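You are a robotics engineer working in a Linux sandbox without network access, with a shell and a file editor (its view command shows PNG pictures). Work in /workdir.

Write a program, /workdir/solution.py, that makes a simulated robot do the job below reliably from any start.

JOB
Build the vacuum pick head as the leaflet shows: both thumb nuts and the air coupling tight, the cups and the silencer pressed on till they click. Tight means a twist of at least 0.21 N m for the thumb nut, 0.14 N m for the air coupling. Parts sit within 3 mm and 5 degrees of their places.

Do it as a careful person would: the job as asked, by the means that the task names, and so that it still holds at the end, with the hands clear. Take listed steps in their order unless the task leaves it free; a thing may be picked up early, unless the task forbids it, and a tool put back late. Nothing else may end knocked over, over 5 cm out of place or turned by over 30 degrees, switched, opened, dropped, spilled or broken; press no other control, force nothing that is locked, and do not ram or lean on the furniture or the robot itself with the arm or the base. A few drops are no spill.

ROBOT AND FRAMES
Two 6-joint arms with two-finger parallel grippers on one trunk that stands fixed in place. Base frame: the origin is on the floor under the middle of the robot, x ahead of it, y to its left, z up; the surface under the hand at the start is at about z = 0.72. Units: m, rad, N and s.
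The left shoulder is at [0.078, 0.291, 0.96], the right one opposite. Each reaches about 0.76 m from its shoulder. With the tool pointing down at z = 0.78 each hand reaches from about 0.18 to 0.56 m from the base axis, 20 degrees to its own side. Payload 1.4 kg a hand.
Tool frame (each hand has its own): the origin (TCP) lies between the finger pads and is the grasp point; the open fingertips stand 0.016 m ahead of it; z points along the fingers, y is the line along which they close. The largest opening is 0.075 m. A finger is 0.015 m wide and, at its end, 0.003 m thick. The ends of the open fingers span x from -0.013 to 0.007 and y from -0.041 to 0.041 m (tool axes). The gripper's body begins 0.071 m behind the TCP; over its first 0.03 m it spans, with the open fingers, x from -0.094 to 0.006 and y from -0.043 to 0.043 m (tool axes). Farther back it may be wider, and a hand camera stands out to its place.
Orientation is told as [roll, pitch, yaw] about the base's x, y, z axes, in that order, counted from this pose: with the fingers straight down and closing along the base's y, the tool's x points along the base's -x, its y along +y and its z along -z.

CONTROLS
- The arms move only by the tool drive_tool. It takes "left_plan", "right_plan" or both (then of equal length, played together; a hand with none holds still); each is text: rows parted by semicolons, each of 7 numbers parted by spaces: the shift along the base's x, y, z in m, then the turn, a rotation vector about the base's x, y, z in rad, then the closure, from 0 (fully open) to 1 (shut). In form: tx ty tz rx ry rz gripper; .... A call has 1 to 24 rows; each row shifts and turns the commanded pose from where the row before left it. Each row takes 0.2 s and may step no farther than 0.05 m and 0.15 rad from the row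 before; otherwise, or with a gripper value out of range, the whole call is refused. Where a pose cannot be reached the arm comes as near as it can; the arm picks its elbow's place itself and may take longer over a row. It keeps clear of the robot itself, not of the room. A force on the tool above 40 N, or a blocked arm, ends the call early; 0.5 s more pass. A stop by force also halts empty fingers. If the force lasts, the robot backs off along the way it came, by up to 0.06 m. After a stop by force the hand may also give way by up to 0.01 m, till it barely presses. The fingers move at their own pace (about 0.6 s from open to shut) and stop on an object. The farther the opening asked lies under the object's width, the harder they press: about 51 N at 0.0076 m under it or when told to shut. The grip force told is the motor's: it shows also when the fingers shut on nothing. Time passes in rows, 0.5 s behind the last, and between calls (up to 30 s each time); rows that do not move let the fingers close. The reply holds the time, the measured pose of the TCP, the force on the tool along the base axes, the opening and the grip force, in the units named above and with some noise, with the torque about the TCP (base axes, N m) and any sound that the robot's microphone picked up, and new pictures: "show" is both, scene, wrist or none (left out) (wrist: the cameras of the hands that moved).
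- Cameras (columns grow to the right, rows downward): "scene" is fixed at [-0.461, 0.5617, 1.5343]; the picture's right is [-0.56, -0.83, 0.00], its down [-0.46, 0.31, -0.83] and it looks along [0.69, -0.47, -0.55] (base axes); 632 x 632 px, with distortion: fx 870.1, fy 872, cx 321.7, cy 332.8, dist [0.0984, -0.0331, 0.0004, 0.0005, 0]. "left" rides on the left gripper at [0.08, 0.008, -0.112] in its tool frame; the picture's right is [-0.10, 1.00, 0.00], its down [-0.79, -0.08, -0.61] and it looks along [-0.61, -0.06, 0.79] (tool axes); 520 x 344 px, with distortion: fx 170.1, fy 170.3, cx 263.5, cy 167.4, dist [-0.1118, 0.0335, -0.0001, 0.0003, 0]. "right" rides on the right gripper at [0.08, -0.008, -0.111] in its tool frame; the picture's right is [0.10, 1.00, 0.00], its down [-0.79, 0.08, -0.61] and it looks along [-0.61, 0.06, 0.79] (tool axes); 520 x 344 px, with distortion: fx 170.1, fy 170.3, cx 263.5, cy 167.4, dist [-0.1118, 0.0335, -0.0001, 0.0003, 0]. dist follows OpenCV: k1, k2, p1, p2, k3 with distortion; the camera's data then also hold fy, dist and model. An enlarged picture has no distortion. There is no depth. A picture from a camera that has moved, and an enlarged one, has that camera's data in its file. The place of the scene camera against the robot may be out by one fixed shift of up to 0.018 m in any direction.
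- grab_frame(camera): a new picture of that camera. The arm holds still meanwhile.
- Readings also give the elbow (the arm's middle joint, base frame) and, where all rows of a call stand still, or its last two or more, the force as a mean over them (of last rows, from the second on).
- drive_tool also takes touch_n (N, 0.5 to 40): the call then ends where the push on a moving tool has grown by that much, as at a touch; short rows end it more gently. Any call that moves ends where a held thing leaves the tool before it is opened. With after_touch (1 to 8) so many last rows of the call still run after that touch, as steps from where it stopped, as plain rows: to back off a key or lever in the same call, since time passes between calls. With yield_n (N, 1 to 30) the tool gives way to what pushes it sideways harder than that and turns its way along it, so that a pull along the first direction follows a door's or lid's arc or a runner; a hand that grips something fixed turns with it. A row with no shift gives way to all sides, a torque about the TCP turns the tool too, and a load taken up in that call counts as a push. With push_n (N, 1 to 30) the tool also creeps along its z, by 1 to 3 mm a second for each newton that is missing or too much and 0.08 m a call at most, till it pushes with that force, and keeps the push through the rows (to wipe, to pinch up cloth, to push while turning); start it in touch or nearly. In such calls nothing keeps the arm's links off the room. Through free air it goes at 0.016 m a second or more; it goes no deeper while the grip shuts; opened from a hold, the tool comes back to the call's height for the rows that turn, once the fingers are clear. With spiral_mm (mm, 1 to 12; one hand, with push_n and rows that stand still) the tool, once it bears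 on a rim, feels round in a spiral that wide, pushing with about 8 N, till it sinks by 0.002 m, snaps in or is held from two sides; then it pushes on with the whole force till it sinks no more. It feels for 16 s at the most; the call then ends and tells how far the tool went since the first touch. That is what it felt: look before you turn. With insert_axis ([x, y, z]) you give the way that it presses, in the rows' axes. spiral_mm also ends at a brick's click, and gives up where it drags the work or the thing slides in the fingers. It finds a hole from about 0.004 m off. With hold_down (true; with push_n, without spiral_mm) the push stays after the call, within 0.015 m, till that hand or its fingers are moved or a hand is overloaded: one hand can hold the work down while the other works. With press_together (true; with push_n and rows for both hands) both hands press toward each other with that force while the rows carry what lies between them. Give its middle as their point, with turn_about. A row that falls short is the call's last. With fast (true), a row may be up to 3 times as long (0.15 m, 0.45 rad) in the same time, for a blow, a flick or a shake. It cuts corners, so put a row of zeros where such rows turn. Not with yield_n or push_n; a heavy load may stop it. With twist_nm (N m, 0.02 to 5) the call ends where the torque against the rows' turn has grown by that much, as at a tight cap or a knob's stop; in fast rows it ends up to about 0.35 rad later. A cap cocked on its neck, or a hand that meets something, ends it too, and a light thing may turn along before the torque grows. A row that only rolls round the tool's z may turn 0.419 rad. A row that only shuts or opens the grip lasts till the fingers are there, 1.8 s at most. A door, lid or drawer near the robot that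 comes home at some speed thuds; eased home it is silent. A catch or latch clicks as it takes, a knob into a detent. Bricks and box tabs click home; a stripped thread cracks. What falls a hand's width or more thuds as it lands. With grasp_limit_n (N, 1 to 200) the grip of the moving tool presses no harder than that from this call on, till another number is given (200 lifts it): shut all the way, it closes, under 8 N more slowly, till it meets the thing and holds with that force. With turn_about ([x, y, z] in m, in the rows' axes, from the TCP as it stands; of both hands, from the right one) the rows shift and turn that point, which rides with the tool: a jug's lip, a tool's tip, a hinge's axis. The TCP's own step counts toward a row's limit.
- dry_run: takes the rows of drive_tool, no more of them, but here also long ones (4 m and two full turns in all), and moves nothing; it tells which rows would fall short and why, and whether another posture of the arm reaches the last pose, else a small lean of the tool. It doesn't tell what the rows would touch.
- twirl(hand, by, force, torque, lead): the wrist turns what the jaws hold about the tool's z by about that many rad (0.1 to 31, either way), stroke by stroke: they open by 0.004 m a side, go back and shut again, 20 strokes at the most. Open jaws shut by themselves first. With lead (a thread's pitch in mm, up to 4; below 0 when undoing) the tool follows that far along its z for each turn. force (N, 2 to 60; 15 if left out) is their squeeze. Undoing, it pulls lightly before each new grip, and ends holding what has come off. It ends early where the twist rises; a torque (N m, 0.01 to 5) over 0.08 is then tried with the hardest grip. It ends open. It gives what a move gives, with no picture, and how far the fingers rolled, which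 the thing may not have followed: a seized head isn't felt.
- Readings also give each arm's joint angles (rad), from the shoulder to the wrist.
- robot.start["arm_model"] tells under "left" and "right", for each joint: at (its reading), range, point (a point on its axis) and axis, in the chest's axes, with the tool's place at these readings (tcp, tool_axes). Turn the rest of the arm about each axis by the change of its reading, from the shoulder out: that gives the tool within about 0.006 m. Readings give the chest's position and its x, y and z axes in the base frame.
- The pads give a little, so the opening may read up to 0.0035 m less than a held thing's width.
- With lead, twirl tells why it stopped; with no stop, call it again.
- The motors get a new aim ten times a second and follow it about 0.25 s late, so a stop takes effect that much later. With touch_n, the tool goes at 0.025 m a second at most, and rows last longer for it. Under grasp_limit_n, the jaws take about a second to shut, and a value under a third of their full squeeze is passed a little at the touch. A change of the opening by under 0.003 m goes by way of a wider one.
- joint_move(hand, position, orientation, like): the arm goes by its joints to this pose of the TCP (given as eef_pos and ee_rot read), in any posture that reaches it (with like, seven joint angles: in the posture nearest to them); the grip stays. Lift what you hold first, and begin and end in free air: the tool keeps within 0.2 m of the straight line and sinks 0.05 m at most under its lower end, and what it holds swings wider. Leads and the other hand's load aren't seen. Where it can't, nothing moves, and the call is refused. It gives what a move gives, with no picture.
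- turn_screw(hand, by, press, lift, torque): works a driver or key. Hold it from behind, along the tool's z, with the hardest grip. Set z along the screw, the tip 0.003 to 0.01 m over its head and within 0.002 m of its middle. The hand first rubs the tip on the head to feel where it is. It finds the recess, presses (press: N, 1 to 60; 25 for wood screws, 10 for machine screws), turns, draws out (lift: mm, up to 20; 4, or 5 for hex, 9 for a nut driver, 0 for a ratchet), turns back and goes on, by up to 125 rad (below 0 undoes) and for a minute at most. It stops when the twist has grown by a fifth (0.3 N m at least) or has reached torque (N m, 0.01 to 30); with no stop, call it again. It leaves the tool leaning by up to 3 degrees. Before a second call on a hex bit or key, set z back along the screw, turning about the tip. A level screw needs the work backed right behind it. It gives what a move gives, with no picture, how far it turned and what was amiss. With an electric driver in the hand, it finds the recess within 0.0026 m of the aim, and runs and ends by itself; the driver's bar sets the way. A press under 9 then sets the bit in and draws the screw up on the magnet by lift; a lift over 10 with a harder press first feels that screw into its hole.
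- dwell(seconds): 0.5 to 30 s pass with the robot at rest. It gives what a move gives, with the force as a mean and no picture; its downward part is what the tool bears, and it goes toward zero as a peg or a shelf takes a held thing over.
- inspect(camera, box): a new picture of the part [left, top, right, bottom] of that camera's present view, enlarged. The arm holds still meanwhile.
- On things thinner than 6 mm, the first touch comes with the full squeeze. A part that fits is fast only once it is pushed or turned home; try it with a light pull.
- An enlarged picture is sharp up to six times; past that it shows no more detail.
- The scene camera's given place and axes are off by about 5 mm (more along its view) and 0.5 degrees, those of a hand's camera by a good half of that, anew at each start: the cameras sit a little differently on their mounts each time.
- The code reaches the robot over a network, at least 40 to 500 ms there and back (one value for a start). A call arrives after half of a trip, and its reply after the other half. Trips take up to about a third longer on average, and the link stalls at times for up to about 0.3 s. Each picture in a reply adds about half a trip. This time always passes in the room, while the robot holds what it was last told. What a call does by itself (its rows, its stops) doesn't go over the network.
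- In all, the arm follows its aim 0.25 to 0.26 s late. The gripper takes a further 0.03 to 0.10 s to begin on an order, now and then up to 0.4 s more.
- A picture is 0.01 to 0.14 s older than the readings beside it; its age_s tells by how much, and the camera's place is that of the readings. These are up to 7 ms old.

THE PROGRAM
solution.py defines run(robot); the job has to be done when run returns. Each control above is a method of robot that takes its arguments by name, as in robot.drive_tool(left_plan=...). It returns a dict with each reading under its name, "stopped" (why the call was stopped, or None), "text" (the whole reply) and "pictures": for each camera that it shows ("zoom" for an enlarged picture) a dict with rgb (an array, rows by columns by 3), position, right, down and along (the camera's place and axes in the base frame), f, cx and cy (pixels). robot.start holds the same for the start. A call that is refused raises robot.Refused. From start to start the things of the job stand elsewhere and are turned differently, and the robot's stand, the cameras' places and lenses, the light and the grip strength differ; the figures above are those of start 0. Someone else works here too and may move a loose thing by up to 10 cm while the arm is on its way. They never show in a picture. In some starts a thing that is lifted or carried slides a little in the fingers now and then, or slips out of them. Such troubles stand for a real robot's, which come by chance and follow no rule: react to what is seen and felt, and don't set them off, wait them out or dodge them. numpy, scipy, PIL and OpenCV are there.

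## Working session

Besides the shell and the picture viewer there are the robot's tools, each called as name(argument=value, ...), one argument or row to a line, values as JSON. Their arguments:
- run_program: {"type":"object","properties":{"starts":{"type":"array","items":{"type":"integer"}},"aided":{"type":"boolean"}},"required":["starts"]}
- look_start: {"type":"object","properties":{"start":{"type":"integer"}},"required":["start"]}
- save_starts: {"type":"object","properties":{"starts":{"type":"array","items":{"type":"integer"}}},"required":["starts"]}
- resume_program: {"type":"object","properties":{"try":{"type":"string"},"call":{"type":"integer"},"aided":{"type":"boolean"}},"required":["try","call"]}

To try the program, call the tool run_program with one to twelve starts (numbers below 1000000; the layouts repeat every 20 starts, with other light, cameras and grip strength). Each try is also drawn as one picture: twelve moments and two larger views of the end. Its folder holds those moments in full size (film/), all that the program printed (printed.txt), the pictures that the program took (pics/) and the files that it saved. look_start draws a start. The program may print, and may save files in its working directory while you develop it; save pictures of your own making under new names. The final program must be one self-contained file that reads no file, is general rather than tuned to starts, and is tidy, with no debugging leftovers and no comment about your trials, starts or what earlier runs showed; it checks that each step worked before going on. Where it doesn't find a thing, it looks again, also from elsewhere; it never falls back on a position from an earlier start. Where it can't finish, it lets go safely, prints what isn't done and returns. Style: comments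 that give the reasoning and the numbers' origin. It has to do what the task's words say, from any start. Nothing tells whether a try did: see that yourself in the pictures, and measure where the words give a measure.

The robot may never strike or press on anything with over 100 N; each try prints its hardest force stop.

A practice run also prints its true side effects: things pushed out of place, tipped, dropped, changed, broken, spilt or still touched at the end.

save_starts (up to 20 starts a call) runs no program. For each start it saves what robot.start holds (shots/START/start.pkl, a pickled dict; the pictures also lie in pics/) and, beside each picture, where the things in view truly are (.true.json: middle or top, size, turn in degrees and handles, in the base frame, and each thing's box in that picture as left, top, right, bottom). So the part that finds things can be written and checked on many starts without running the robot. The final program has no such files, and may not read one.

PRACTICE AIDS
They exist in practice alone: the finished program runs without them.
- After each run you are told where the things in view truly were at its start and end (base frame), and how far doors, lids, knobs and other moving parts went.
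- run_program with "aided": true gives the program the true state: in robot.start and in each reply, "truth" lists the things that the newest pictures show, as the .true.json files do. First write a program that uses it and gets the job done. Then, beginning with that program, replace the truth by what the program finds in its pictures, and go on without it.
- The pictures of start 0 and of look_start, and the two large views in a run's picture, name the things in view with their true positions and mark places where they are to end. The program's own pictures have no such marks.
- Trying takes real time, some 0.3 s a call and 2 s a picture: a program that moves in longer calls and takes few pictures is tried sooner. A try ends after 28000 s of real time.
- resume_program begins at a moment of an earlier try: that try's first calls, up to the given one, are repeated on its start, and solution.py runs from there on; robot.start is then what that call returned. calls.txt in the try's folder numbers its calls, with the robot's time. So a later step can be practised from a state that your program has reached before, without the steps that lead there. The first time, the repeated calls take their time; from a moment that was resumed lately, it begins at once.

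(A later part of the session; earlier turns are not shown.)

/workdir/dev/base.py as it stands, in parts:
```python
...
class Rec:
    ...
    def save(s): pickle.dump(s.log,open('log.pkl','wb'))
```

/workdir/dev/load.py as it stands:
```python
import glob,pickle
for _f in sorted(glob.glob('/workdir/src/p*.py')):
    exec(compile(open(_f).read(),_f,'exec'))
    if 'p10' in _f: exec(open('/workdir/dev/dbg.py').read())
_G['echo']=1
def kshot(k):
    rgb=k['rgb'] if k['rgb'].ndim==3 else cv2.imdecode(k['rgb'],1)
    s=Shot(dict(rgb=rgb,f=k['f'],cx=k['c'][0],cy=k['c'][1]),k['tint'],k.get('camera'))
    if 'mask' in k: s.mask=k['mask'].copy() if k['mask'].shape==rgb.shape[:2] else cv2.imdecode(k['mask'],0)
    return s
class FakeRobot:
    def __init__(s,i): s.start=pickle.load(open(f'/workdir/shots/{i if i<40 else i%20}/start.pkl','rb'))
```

```bash
cd /workdir && wc -l src/* && cat src/p50*
```

```text
   132 src/p10_geometry.py
   322 src/p20_arm.py
   215 src/p30_vision.py
   187 src/p35_models.py
   188 src/p40_eyes.py
   146 src/p42_survey.py
   287 src/p45_bench.py
   524 src/p50_fitter.py
   330 src/p55_job.py
    12 src/p60_run.py
  2343 total
# ---------------------------------------------------------------- what a hand does with one part

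LEANS = np.arange(0, 41, 8) * DEG  # a lean gains about 4 mm of reach for each degree
FULL_GRIP = 200  # as a limit on the grip force, this lifts the limit
# The search reaches (pixels) of a fit from a guess that is good to some millimetres, or to one.
WIDE, NARROW = (20, 14, 10, 7, 5, 3, 2, 2), (6, 4, 3, 2, 2)


class Place:
    """Where a part belongs on the manifold, in mm: its foot is first guided at entry and ends at seat."""

    def __init__(self, shape, x, y, entry, seat):
        self.shape, self.frame = shape, pose(np.array([x, y, seat]) * MM)
        self.depth = (entry - seat) * MM
        self.thing = None  # the part, once it is there
        self.tried = None  # the hand and the grip that last took a part for it
        self.failures = Counter()  # of each such pair
        self.awaits_click = shape in CLICKING
        self.done = False

    def __str__(self):
        return f"the {self.shape.name} at {self.frame[0, 3] / MM:+.0f} mm along the manifold"


def fit_part(shot, shape, guess, cov, reaches, start=None):
    """Fits a part in a picture. The guess, the start and the result's place are frames of the room."""
    def model(frame):
        edges = unmasked(shot, frame, shape.edges(inv(frame)[:3, 3]), shot.mask)
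        return edges[in_sight(carry(shot.camera @ frame, edges[:, :3]), shot.camera[:3, 3], shot.obstacles)]

    seen = lambda frame: inv(shot.camera) @ frame
    fit = Fit(shot, seen(guess), cov, model, reaches, seen(guess if start is None else start))
    fit.place = shot.camera @ fit.frame
    return fit


def best_fit(fits):
    return max(fits, key=lambda fit: fit.share)


def outline_scores(shot, thing, shifts):
    """How well a part's edges agree with the picture (up to 1) after each of these shifts.

    A step counts across an edge, and counts against it along the edge.
    """
    frame = inv(shot.camera) @ thing.frame
    edges = thing.shape.edges(inv(frame)[:3, 3])[::2]
    pixels, normals = edge_normals(shot, frame, edges)
    cell = 1.2 * MM * shot.focal / frame[2, 3]
    moves = shot.pixels(carry(inv(shot.camera), thing.frame[:3, 3] + shifts)) - shot.pixels(frame[:3, 3])
    cells, index = np.unique((moves / cell).round(), axis=0, return_inverse=True)
    value = lambda way: shot.sample(edges[:, 9], pixels + cell * (cells[:, None] + way))
    across, along = (np.nan_to_num(value(way) - value(-way)) for way in (normals, normals[:, ::-1] * (1, -1)))
    rises = np.where(edges[:, 10] == 0, np.abs(across), across * edges[:, 10]) - np.abs(along)
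    return (np.clip(rises / 0.1, 0, 1).sum(axis=1) / (len(edges) + 20))[index.ravel()]


def sought(shot, thing, span=12):
    """The better of the fits that begin at a loose part's place, and where its outline agrees best within the span (mm)."""
    shifts = np.mgrid[-span:span + 1:1.2, -span:span + 1:1.2, 0:1].reshape(3, -1).T * MM
    shift = shifts[(outline_scores(shot, thing, shifts) - 4 * norm(shifts, axis=1)).argmax()]
    cov = thing.doubt + spread(0.7, 0.3)  # from one posture to the next the arm's own place is in doubt too
    return best_fit([fit_part(shot, thing.shape, thing.frame, cov, WIDE, shifted(thing.frame, way)) for way in (0, shift)])


def tumbled(shots, shape, spot):
    """How a part stands or lies within 2 cm of a spot on its floor: (the share of its edges found, the part).

    Its outline is sought at many tilts and headings. The best find of each sector is fitted to all pictures in turn.
    """
    shifts = np.mgrid[-21:22:1.5, -21:22:1.5, -12:13:3].reshape(3, -1).T * MM
    sectors = [([0], [0]), ([180], [0])] + [
        (tilts, range(first, first + width, 15))
        for tilts, width in (([80, 100], 30), ([30, 60], 90), ([120, 150], 90)) for first in range(0, 360, width)]
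    starts = []
    for tilts, yaws in sectors:
        guesses = [Thing(shape, resting(shape, spot, leaning(yaw * DEG, tilt * DEG))) for tilt in tilts for yaw in yaws]
        scores = np.array([sum(outline_scores(shot, guess, shifts) for shot in shots) for guess in guesses])
        scores -= 15 * np.abs(shifts[:, 2])  # it may lie on something's edge, but seldom does
        guess, shift = np.unravel_index(scores.argmax(), scores.shape)
        starts.append(Thing(shape, shifted(guesses[guess].frame, shifts[shift])))
    results = []
    for thing in starts:
        thing.doubt = spread_about(thing.frame, pose(thing.waist), 3, 8)
        fits = []
        for shot in shots * 2:
            fits.append(sought(shot, thing, 6))
            if fits[-1].hits:
                thing.frame, thing.doubt = fits[-1].place, fits[-1].cov
        hits, sought_for = np.sum([(fit.least_share * len(fit.edges), len(fit.edges)) for fit in fits[len(shots):]], axis=0)
        # A few edges are found anywhere. A part neither floats nor sinks into what it lies on,
        # and one with its middle in an obstacle is a part that is known already.
        room, middle = (clearance(points, shots[0].obstacles + [PLATFORM]) for points in (thing.hull, thing.middle[None]))
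        results.append((hits / (sought_for + 40) - 30 * max(0, abs(room) - 7 * MM) - (middle < -2 * MM), thing))
    return max(results, key=lambda result: result[0])


class Crank:
    """Swings a hand about the axis of a part on its thread. at(yaw) gives the tool's pose.

    The camera's weight bends the soft wrist differently at each yaw, by up to 3 mm at the fingers.
    So the commands' lead is learnt with open jaws, in the middle of the stroke and at both ends.
    """

    def __init__(self, hand, at, yaws):
        self.hand, self.at = hand, at
        self.stations = np.linspace(*yaws, 3)
        self.leads = np.tile(hand.lead, (3, 1))
        self.yaw = self.stations[1]
        for end in (2, 0):
            self.swing(self.stations[end], 0.12)
            self.leads[end] = hand.command - hand.joints

    def swing(self, last, step, **options):
        """Turns to that yaw in rows of that step (rad). Returns whether the twist has stopped it."""
        hand = self.hand
        lead = np.polyfit(self.stations, self.leads, 2)
        joints, path = hand.joints, [hand.command] if "opening" in options else []
        for yaw in np.linspace(self.yaw, last, int(abs(last - self.yaw) / step) + 2)[1:]:
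            joints = hand.reach(self.at(yaw), joints)
            path.append(joints + np.polyval(lead, yaw))
        stopped = hand.drive(path, **options)
        self.yaw = last + gap(self.at(last), hand.pose)[5] * stopped
        return stopped

    def wind_back(self, opening):
        """Opens, and goes to the beginning of the stroke."""
        hand, target = self.hand, self.at(self.stations[0])
        self.swing(self.stations[0], 0.12, opening=opening)
        hand.lead = self.leads[0] + 0.3 * (hand.command - hand.joints - self.leads[0])
        for _ in range(5):
            if norm(gap(hand.pose, target)[:3]) > 1.5 * MM:
                hand.correct(target)
        self.leads[0] = hand.lead

    def tighten(self, least):
        """Turns on in ever smaller steps. Returns whether the part got surely that tight before the stroke ended.

        The joint's own friction adds about 0.08 N m to the twist that is read, which also scatters by 0.04.
        So the fewer readings are taken together, the wider the margin. The manifold turns along at 0.55 N m.
        """
        twists = [0] * 40 + [self.hand.twist]
        while self.yaw > self.stations[2]:
            self.swing(self.yaw - np.interp(twists[-1], (0.12, 0.14, 0.24), (0.06, 0.03, 0.02)), 0.12, still=1)
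            twists.append(self.hand.twist)
            SAY("tighten", self.hand.twist, (self.hand.command - self.hand.joints) * 1e3, TRUE(None, self.hand.pose))  #DBG
            if any(np.mean(twists[-count:]) > least + margin for count, margin in ((1, 0.25), (3, 0.16), (40, 0.09))):
                return True
        return False


class Fitter:
    """Works with one hand at a time, while the other one is parked."""

    def __init__(self, robot):
        self.belief = Belief()
        self.bench = Bench(self.belief)
        self.hands = [Hand(robot, side, self.belief) for side in ("right", "left")]
        self.hand = self.hands[0]

    def use(self, hand):
        if hand is not self.hand:
            self.hand.park()
            self.hand = hand

    def nearer_hand(self, point):
        return min(self.hands, key=lambda hand: hand.distance(point))

    # ---- seeing

    def manifold_shot(self, margin, place=None):
        """A picture of the manifold, or of a place and the 13 cm of the bar next to it."""
        points = np.c_[MANIFOLD_OUTLINE, np.zeros(len(MANIFOLD_OUTLINE))] * MM
        if place and place.shape is not KEEPER:
            middle = np.clip(place.frame[0, 3] / MM, -75, 75)
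            points = np.vstack([np.array([(middle + x, y, 0) for x in (-65, 65) for y in (-20, 20)]) * MM,
                                carry(place.frame, place.shape.hull + UP * place.depth)])
        shot = self.hand.look(carry(self.belief.manifold, points), margin, 4)
        if self.hand.held:
            shot.hide(carry(self.hand.load, self.hand.held.shape.hull), 5)
        return shot

    def search_manifold(self, shot, span, yaws, cell):
        """The manifold's frame in the camera's, within that span and those yaws of where it is believed."""
        plane = inv(shot.camera) @ self.belief.manifold
        edges = self.bench.assembly_edges(shot, plane)
        if len(edges) < 50:
            return plane
        return search_plane(shot, plane, flattened(edges, inv(plane)[:3, 3]), span, yaws * DEG, cell)[1]

    def fit_manifold(self, shot, span=0.0, least=0.65, without=None):
        """Takes the manifold's place in a picture into the belief, if that least share of its edges is found."""
        start = inv(shot.camera) @ self.belief.manifold
        if span:
            start = self.search_manifold(shot, span, np.arange(-9, 10, 1.5), 1.5 * MM)
        edges = self.bench.assembly_edges(shot, start, without)
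        fit = self.hand.track_manifold(shot, lambda frame: edges, (8, 5, 3, 2, 2), start)
        SHOW("man", shot, [fit], span, fit.evidence[2] * U6, bad=fit.share < 0.78)  #DBG
        if fit.share < least or fit.hits < 60:
            return False
        self.belief.update(*fit.evidence)
        shot.camera = self.hand.camera
        return True

    def follow_manifold(self, shot, without=None):
        """The same for a manifold that may have been pushed a little."""
        if not self.fit_manifold(shot, without=without):
            self.belief.jostle_manifold(8, 3)
            if not self.fit_manifold(shot, 15 * MM, without=without):
                raise Missing("the manifold is not where it was")

    def see_load(self, cov=spread((0.5, 0.5, 0.3), 0.7)):
        """Finds how the part sits in the fingers, also after it has slid or swung between the pads."""
        hand, shape = self.hand, self.hand.held.shape
        shot = hand.look(carry(hand.load, shape.hull), 12 * MM)
        fit = fit_part(shot, shape, hand.load, cov, (10,) + NARROW)
        if fit.share < 0.75:
            slid = spread_about(hand.held.frame, pose(PAD), (4, 1, 4), (6, 10, 0.5))  # a cup also cocks, held by its lip
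            # Seen from its end, a part much farther off looks alike; so that is tried only if nothing else fits.
            farthest = 12 * MM if fit.share > 0.5 else shape.length / 2 + 2 * MM
            other = best_fit([
                fit_part(shot, shape, hand.load, slid, WIDE, hand.pose @ swing @ hand.held.frame @ pose(-UP * slide))
                for swing in (pose(PAD, turn((0, angle * DEG, 0))) @ pose(-PAD) for angle in (0, -12, 12))
                for slide in np.arange(0, farthest, 5 * MM)])
            if other.share > max(fit.share + 0.12, 0.65):  # the freer fit always finds a little more
                fit = other
        SHOW("load", shot, [fit], shape.name, step_between(hand.load, fit.place) * U6, bad=fit.share < 0.75)  #DBG
        if fit.share < 0.5:
            raise Trouble(f"the {shape.name} is not seen properly in the {hand.side} hand")
        hand.hold(shape, inv(hand.pose) @ fit.place)

    def locate(self, thing):
        """Finds a loose part within 12 mm of its place. False if it had to be examined, which may change the plan."""
        shot = self.hand.look(thing.hull, 14 * MM, 5)
        shot.obstacles = self.bench.blocks_near(thing.waist, thing)
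        fit = sought(shot, thing)
        SHOW("part", shot, [fit], thing.shape.name, gap(thing.frame, fit.place) * U6, bad=fit.share < 0.7 or not thing.stands)  #DBG
        if thing.examined and len(fit.edges) < 60:
            return True  # it is hidden from here, but has been seen from three other sides
        if thing.shape is not KEEPER and not thing.examined:
            SAY("   upended", sought(shot, Thing(thing.shape, thing.upended())).share)  #DBG
            if fit.share < max(0.65, sought(shot, Thing(thing.shape, thing.upended())).share):
                self.bench.loose.remove(thing)
                self.examine(thing.middle, [thing.shape])
                return False
        if fit.share < 0.5:
            raise Missing(f"a {thing.shape.name} is not where it was")
        thing.frame, thing.doubt = fit.place, fit.cov
        return True

    def examine(self, point, shapes):
        """Looks at a point from three sides. If a part of one of these shapes is there, it counts as loose."""
        self.use(self.nearer_hand(point))
        shots = [self.hand.look(point, 48 * MM, 5) for swing in (-70, 0, 70) if self.hand.face(point, swing, 20, 0.23)]
        if not shots:
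            return
        for shot in shots:
            shot.obstacles = self.bench.blocks_near(point)
        spot = np.r_[point[:2], self.bench.floor(point)]
        share, found = max((tumbled(shots, shape, spot) for shape in shapes), key=lambda result: result[0])
        for shot in shots: SHOW("lying", shot, [sought(shot, found, 6)], found.shape.name, share, found.waist, found.frame[:3, 2], [s.name for s in shapes], bad=True)  #DBG
        if share > 0.48:  # parts come to 0.5 or more, other things to 0.44 at most
            found.examined = True
            self.bench.loose.append(found)

    def height_over_seat(self, place):
        """How far a part stands over its seat, as the hand's camera now sees it."""
        self.belief.jostle_manifold(0.5, 0.2)
        shot = self.manifold_shot(5 * MM, place)
        self.follow_manifold(shot, place.thing)
        seat, eye = self.belief.manifold @ place.frame, shot.camera[:3, 3]
        for other in map(self.bench.placed, self.bench.fitted):
            if place.shape is KEEPER and other.shape is not KEEPER or (
                    other.shape is not KEEPER and norm((other.waist - eye)[:2]) < norm((seat[:3, 3] - eye)[:2]) - 10 * MM):
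                shot.hide(other.hull[other.hull[:, 2] > self.belief.manifold[2, 3]])
        deck = self.bench.deck(place) - place.frame[2, 3]
        model = lambda frame: unmasked(shot, frame, above(place.shape.edges(inv(frame)[:3, 3]), deck), shot.mask)
        guess = inv(shot.camera) @ seat
        fit = best_fit([Fit(shot, guess, spread((0.3, 0.3, 10), (1, 1, 0.3)), model, (10,) + NARROW, guess @ pose(UP * height))
                        for height in np.arange(0, place.depth + 2 * MM, 3 * MM)])
        SHOW("seat", shot, [fit], place.shape.name, step_between(guess, fit.frame) * U6, bad=fit.share < 0.7)  #DBG
        if fit.share < 0.5:
            raise Missing(f"{place} is not seen there")
        return step_between(guess, fit.frame)[2]

    # ---- taking and letting go

    def hover(self, thing, target, grip):
        """Goes to where the open fingertips are 14 mm over a part. Returns the way back from the gripping pose."""
        rise = thing.hull[:, 2].max() - carry(target, TIPS)[:, 2].min() + 14 * MM
        rise = rise / math.cos(grip.roll) + math.tan(abs(grip.roll)) * grip.opening(thing.shape) / 2
        self.hand.travel(shifted(target, upward(target) * rise), opening=grip.opening(thing.shape))
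        return rise

    def come_down(self, target, rise):
        self.hand.line_up(shifted(target, upward(target) * (rise - 8 * MM)), 2.5 * MM)
        self.hand.correct(shifted(target, upward(target) * 6 * MM), stride=12 * MM)
        self.hand.line_up(target, 1.5 * MM, stride=4 * MM)

    def pick(self, thing, grip, yaw):
        """Takes a part, unless it proves to lie otherwise than was thought."""
        hand, shape = self.hand, thing.shape
        floor = self.bench.floor(thing.waist)
        rise = self.hover(thing, grip.pose(thing, yaw, floor), grip)
        if not self.locate(thing):
            return
        target = grip.pose(thing, thing.suited(yaw), floor)
        self.come_down(target, rise)
        SAY("grip", gap(hand.pose, target)[:3] * 1e3)  #DBG
        hand.grip(0, grasp_limit_n=FULL_GRIP)
        self.bench.loose.remove(thing)
        frame = inv(hand.pose) @ thing.frame
        frame[:3, 3] -= carry(frame, UP * grip.waist) * (0, 1, 0)  # the jaws have centred it
        hand.hold(shape, frame)
        hand.correct(shifted(hand.pose, UP * 25 * MM), stride=8 * MM)
        hand.move(hand.eased(shifted(hand.pose, UP * 45 * MM)))
        self.see_load(spread((0.7, 0.7, 0.5), 1.5))

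    def let_go(self, top, opening):
        """Opens without sideways strain and rises till the fingertips are 15 mm over that height."""
        hand = self.hand
        hand.relax(1)  # with less the arm may float up and take the part along, with more it dives as it opens
        hand.held = None
        hand.grip(opening)
        rise = top + 15 * MM - carry(hand.pose, TIPS)[:, 2].min()
        if rise > 0:
            hand.move(hand.eased(shifted(hand.pose, UP * rise)), stride=12 * MM)

    def set_down(self, frame):
        """Puts the held part on the table at this frame."""
        hand, shape = self.hand, self.hand.held.shape
        at = lambda height: hand.holding(shifted(frame, UP * height * MM))
        hand.travel(at(20))
        with suppress(Trouble):  # one that cannot be seen has to be put down all the same
            self.see_load()
        for height in (10, 4, -2):
            hand.correct(at(height), stride=4 * MM)
        hand.press(2)
        thing = Thing(shape, hand.load)
        SAY("set down", gap(frame, hand.load) * U6)  #DBG
        self.let_go(thing.hull[:, 2].max(), 2 * shape.radius + LOOSE_MARGIN)
        # It comes to rest on its foot, its side or its head, whichever is nearest.
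        tilt = round(tilt_of(thing.frame) / (90 * DEG)) * 90 * DEG
        spot = np.r_[thing.middle[:2], carry(frame, shape.hull)[:, 2].min()]
        self.bench.loose.append(Thing(shape, resting(shape, spot, leaning(heading(thing.frame[:3, 1]) - 90 * DEG, tilt))))

    def rake(self, thing):
        """Drags a part that the fingers cannot get round toward the open, with their shut tips on its top."""
        bench, hull, floor = self.bench, thing.hull, self.bench.floor(thing.middle)
        self.use(self.nearer_hand(thing.middle))
        hand, top = self.hand, hull[hull[:, 2] > hull[:, 2].max() - 2 * MM].mean(axis=0)
        walls = [one for one in bench.blocks(thing) if one[-1] > floor]
        space = lambda way: sum(min(beside(hull + way * share, walls)[0].min(), 15 * MM) for share in (0.3, 0.6, 1))
        way = max((toward(yaw * DEG) * 30 * MM for yaw in range(0, 360, 15)),
                  key=lambda way: space(way) + min(on_plan(bench.inland, top + way), 40 * MM) - 0.2 * hand.distance(top + way))
        touching = lambda yaw, lean: pose(top, tool_axes(yaw, lean)) @ pose(-TIPS.mean(axis=0))
        stances = [(*bench.stance(hand, lambda yaw: touching(yaw, lean), 0, thing), lean) for lean in LEANS]
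        _, yaw, lean = min(stances, key=lambda stance: stance[0] + 2 * stance[2])
        if yaw is None:
            raise Trouble(f"the fingers cannot get at the {thing.shape.name}")
        target = touching(yaw, lean)
        SAY("rake", top, way * 1e3, yaw / DEG, lean / DEG, _)  #DBG
        hand.travel(shifted(target, UP * 25 * MM), opening=0)
        self.come_down(target, 25 * MM)
        path = hand.route([shifted(target, share * way - UP * 2 * MM) for share in (0, 1)], 4 * MM)
        hand.drive(np.array(path) + hand.lead + hand.effort(4, top), still=1)
        SAY("raked", gap(target, hand.pose) * U6, hand.force)  #DBG
        self.let_go(top[2], 0)
        bench.loose.remove(thing)
        self.examine(thing.middle + way / 2, [thing.shape])

    # ---- fitting

    def occupy(self, place, height):
        """Notes that a part is in its place, that high over its seat."""
        place.thing = Thing(place.shape, place.frame @ pose(UP * height))
        self.bench.fitted.append(place.thing)

    def insert(self, place, yaw):
        """Brings the held part to its place, and lets go of it when it is in as far as it goes without turning."""
        hand, shape = self.hand, place.shape

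        def entry(height=0):
            seat = Thing(shape, self.belief.manifold @ place.frame)
            return flat_pose(*(seat.frame[:3, 3] + UP * (place.depth + height * MM)), seat.suited(yaw))

        lift = 8 if shape is KEEPER else 0  # the stems' barbs stand that much over the shoulders that guide it
        hand.travel(hand.holding(entry(18 + lift)))
        for _ in range(3):
            self.see_load()
            self.follow_manifold(self.manifold_shot(5 * MM, place))
            far = norm(gap(hand.load, entry())[:2]) > 8 * MM
            hand.line_up(hand.holding(entry((18 if far else 10) + lift)), 2 * MM)
            if not far:
                break
        hand.heard = ""
        hand.correct(hand.holding(entry(5 + lift)), stride=4 * MM)
        if shape is COUPLING:
            self.feel_in(self.feel_rim(entry()), 1.7 * MM)
        else:
            self.feel_in(entry(), {NUT: 2.2, KEEPER: 5}.get(shape, 3.2) * MM)
        if shape not in TIGHT:
            self.push_home(place, shifted(entry(), -UP * place.depth))
        self.occupy(place, place.depth - 3 * MM if shape in TIGHT else 0)
        self.let_go(self.bench.placed(place.thing).hull[:, 2].max() + lift * 3 * MM, 2 * shape.grip_radius + CLOSE_MARGIN)
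        # A part snaps as it takes, and pops if it comes loose again.
        place.awaits_click = shape in CLICKING and hand.heard.rfind("snap") <= hand.heard.rfind("pop")

    def feel_rim(self, entry):
        """The entry at the height at which the held part stands on the manifold's block, 12 mm beside its hole.

        A thread lets a part in by only 3.4 mm, and the pictures tell that height to no better than 2 mm.
        """
        hand, beside_hole = self.hand, shifted(entry, self.belief.manifold[:3, 0] * 12 * MM)
        hand.correct(hand.holding(shifted(beside_hole, UP * 3 * MM)))
        hand.sink(shifted(beside_hole, -UP * 3.5 * MM))
        hand.press(3)
        SAY("rim", gap(entry, hand.load) * U6)  #DBG
        # The error is partly one of distance from the camera, so about half of it shows sideways too.
        sight = unit((entry - hand.camera)[:3, 3] * (1, 1, 0))
        return shifted(entry, gap(entry, hand.load)[2] * (UP - 0.45 * sight))

    def feel_in(self, entry, depth):
        """Lowers the held part until it is that deep under the entry.

        The holes forgive about 1 mm, and are seen to about as much. Where the part stays on the rim,
        the hole is not; it is then lifted and tried where the hole now most likely is.
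        """
        spots = np.moveaxis(np.mgrid[-20:21, -20:21, 0:1][..., 0], 0, 2) * 0.25 * MM
        chance = np.exp(-0.5 * (norm(spots, axis=2) / (1.4 * MM)) ** 2)
        for _ in range(12):
            aim = shifted(entry, spots.reshape(-1, 3)[cv2.GaussianBlur(chance, (0, 0), 3).argmax()])
            self.hand.line_up(self.hand.holding(shifted(aim, UP * 2.5 * MM)), 1.2 * MM, stride=4 * MM)
            trace = [gap(entry, aim) * U6, gap(entry, self.hand.load) * U6]  #DBG
            for rest in self.nudges(aim, depth):
                trace.append(gap(entry, rest) * U6)  #DBG
                way = gap(entry, rest)[:3]
                if -way[2] > depth:
                    if norm(way[:2]) > 5 * MM:
                        raise Trouble(f"the {self.hand.held.shape.name} has slid off beside its place")
                    SAY("in", _, " ".join("(%.1f %.1f %.1f|%.1f)" % tuple(w[[0, 1, 2, 5]]) for w in trace))  #DBG
                    return
                chance *= 1 - 0.5 * np.exp(-(norm((spots - way)[..., :2], axis=2) / MM) ** 4)
            SAY("not in", " ".join("(%.1f %.1f %.1f|%.1f)" % tuple(w[[0, 1, 2, 5]]) for w in trace))  #DBG
        raise Trouble(f"the {self.hand.held.shape.name} does not go in")

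    def nudges(self, aim, depth):
        """Sets the held part down with about 4 N, and yields its frame after that and after each nudge.

        Friction holds it off the aim, so the command is moved farther and farther until it slides there.
        """
        hand, offset, spin = self.hand, np.zeros(3), 0
        for count in range(4):
            hand.sink(pose(aim[:3, 3] + offset - UP * (depth + 1.5 * MM), turn(UP * spin) @ aim[:3, :3]), min(count, 2))
            if count and 1.2 * MM < gap(hand.load, aim)[2] < depth:
                hand.press(2 + 2 * count)  # it may be in already, and only rub on the wall
                hand.press(3)  # the hand bends by up to 0.3 mm for each newton, which would pass for depth
            yield hand.load
            miss = gap(hand.load, aim)
            way = miss[:3] * (1, 1, 0)
            offset += unit(way) * np.clip(1.3 * norm(way), 1.2 * MM, 3 * MM)  # more would drag the manifold along
            spin += miss[5]

    def push_home(self, place, seat):
        """Pushes ever harder until the part is down, and has clicked if it is one that clicks."""
        hand = self.hand
        hand.correct(hand.holding(shifted(seat, -UP * 3 * MM)), stride=5 * MM)
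        for force in (4, 8, 14, 22):
            hand.press(force)
            SAY("pressed", force, gap(seat, hand.load) * U6, hand.heard)  #DBG
            if "snap" in hand.heard if place.shape in CLICKING else gap(seat, hand.load)[2] < 2 * MM:
                return
        if place.shape in CLICKING or gap(seat, hand.load)[2] > place.depth / 2:
            raise Trouble(f"{place} does not go home")

    def screw(self, place, grip, yaws):
        """Runs a part down its thread in strokes from the first of the yaws to the last, and tightens it.

        Fingertips that rub on the manifold feel just like the seat, so a second, higher grip has to confirm it.
        """
        hand, shape, thing = self.hand, place.shape, place.thing
        stroke = PITCH * (yaws[0] - yaws[1]) / (2 * math.pi)
        at = lambda yaw: grip.pose(self.bench.placed(thing), yaw)
        rise = self.hover(self.bench.placed(thing), at(np.mean(yaws)), grip)
        height = self.height_over_seat(place)
        thing.frame = place.frame @ pose(UP * height)
        self.come_down(at(np.mean(yaws)), rise)
        crank, snug, seems_tight = Crank(hand, at, yaws), height < 1.5 * MM, False
        while height > -2.5 * MM:  # the fingers lose up to a tenth of a stroke
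            crank.wind_back(grip.opening(shape))
            SAY("stroke", height * 1e3, gap(at(yaws[0]), hand.pose) * U6, TRUE(shape, hand.pose))  #DBG
            hand.grip(0, grasp_limit_n=FULL_GRIP)
            if hand.opening < 1.6 * shape.grip_radius:
                raise Missing(f"{place} is not between the fingers")
            # The stop on the twist comes late, so the strokes that may meet the seat are slow.
            snug = snug or crank.swing(yaws[1], 0.12 if height > stroke + 0.5 * MM else 0.06, twist_nm=0.1)
            SAY("   end", snug, hand.twist, (crank.yaw - yaws[1]) / DEG, gap(at(crank.yaw), hand.pose) * U6, TRUE(shape, hand.pose))  #DBG
            if snug or hand.twist > 0.15:
                tight = crank.tighten(TIGHT[shape])
                SAY("tight", tight, seems_tight, (yaws[0] - crank.yaw) / DEG)  #DBG
                if tight and seems_tight:
                    thing.frame = place.frame
                    return self.let_go(self.bench.placed(thing).hull[:, 2].max(), grip.opening(shape))
                snug, seems_tight = tight or hand.twist > 0.12, tight
            height -= stroke
            thing.frame = place.frame @ pose(UP * (max(height, 0) + 2 * MM * seems_tight))
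        raise Trouble(f"{place} does not get tight")

    def pull(self, stud, grip, yaw, way):
        """Drags the manifold by one of its studs."""
        hand = self.hand
        rise = self.hover(self.bench.placed(stud), grip.pose(self.bench.placed(stud), yaw), grip)
        self.follow_manifold(self.manifold_shot(5 * MM))
        target = grip.pose(self.bench.placed(stud), yaw)
        self.come_down(target, rise)
        hand.grip(0, grasp_limit_n=FULL_GRIP)
        # The soft arm trails by about 12 mm under the manifold's friction.
        hand.drive(np.array(hand.route([shifted(target, way + unit(way) * 12 * MM)], 6 * MM)) + hand.lead, still=1)
        # The bar turns about a point near its other stud.
        along, across, _ = gap(target, hand.pose)[:3] @ self.belief.manifold[:3, :3]
        self.belief.place_manifold(self.belief.manifold @ flat_pose(along, 0.45 * across, 0, 0.55 * across / stud.frame[0, 3]), 8, 3)
        SAY("pulled", way * 1e3, gap(target, hand.pose) * U6)  #DBG
        self.let_go(self.bench.placed(stud).hull[:, 2].max(), grip.opening(STUD))
        self.follow_manifold(self.manifold_shot(15 * MM))
```

```bash
cd /workdir && cat dev/data.py && python3 - <<'E'
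from PIL import Image
import glob
fs=['runs/046_start84/v%s_man.jpg'%n for n in ('0316','0417','0491','0501','0559','0582')]
ims=[Image.open(f) for f in fs]
print([i.size for i in ims])
W=640
ims=[i.resize((W,int(i.size[1]*W/i.size[0]))) for i in ims]
H=max(i.size[1] for i in ims)
s=Image.new('RGB',(W*3,H*2))
for k,i in enumerate(ims): s.paste(i,((k%3)*W,(k//3)*H))
s.save('view/o.jpg',quality=90)
E
```

```text
exec(open('/workdir/dev/load.py').read())
SHAPES={s.name:s for s in (STEM,CUP,NUT,COUPLING,SILENCER,KEEPER,STUD)}
def data(pattern,tags,what=None):
    out=[]
    for d in sorted(glob.glob('/workdir/runs/'+pattern)):
        for k in pickle.load(open(d+'/kept.pkl','rb')):
            if k['tag'] in tags and (what is None or k.get('what')==what): k['run']=d.split('/')[-1]; out.append(k)
    return out
def draw(shot,fits,text='',size=260,pad=25):
    px=np.vstack([f.pixels for f in fits]); lo=px.min(0)-pad; hi=px.max(0)+pad; s=size/(hi-lo).max(); c=(lo+hi)/2
    M=np.array([[s,0,size/2-s*c[0]],[0,s,size/2-s*c[1]]]); im=cv2.warpAffine(shot.rgb,M,(size,size),flags=cv2.INTER_CUBIC)
    for f in fits:
        for q,g in zip(f.pixels,f.good): cv2.circle(im,tuple(int(round(x*8)) for x in M@np.r_[q,1]),6,(0,255,0) if g else (255,0,255),-1,cv2.LINE_AA,3)
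    cv2.putText(im,text,(3,14),0,.45,(255,255,0),1); return im
def sheet(ims,cols):
    ims=ims+[0*ims[0]]*(-len(ims)%cols)
    cv2.imwrite('/workdir/view/o.jpg',np.vstack([np.hstack(ims[i:i+cols]) for i in range(0,len(ims),cols)])[...,::-1],[1,92])
def krefit(k,shape,reaches=(10,6,4,3,2,2),shot=None,start=None):
    shot=shot or kshot(k)
    deck=-1 if k['tag']!='seat' else {'silencer':13,'coupling':9,'nut':1,'cup':-13,'stem':21,'keeper':-3}[shape.name]*MM
    model=lambda frame: unmasked(shot,frame,above(shape.edges(inv(frame)[:3,3]),deck),shot.mask)
    return shot,Fit(shot,k['guess'],k['prior'],model,reaches,k['frame'] if start is None else start)
def restore(k):
    J=Job(FakeRobot(int(k['run'].split('start')[1]))); B=J.bench
    def th(t):
        if not t: return None
        x=Thing(SHAPES[t[0]],t[1]); x.doubt=t[2]; return x
    J.belief.mean[:]=k['mean']; J.belief.cov[:]=k['cov']; B.loose=[th(t) for t in k['loose']]; B.fitted=[th(t) for t in k['fitted']]; B.trays=k['trays']; B.keeper_rest=k['rest']; B.walls=k['walls']; B.inland=k['inland']
    for h,(e,q,held) in zip(J.hands,k['hands']): h.eye,h.joints,h.held=e,q,th(held)
    J.hand=J.hands[k['hand']]
    for p,i in zip(J.places,k['places']): p.thing=None if i is None else B.fitted[i]
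    return J
def resurvey(run,n=1,wanted=None):
    D=data(run,('survey%d'%n,)); J=Job(FakeRobot(int(run.split('start')[1]))); J.belief.mean[:]=D[0]['mean']
    J.bench.fitted=[Thing(SHAPES[a],f) for a,f in D[0]['fitted']]
    w={s[0].shape:len(s)-sum(t.shape is s[0].shape for t in J.bench.fitted) for s in J.steps}
    J.sv=Survey([kshot(k) for k in D]); J.bench.take_stock(J.sv,wanted or w); return J
[(1040, 694), (1040, 694), (1040, 694), (1040, 694), (1040, 694), (1040, 694)]
```

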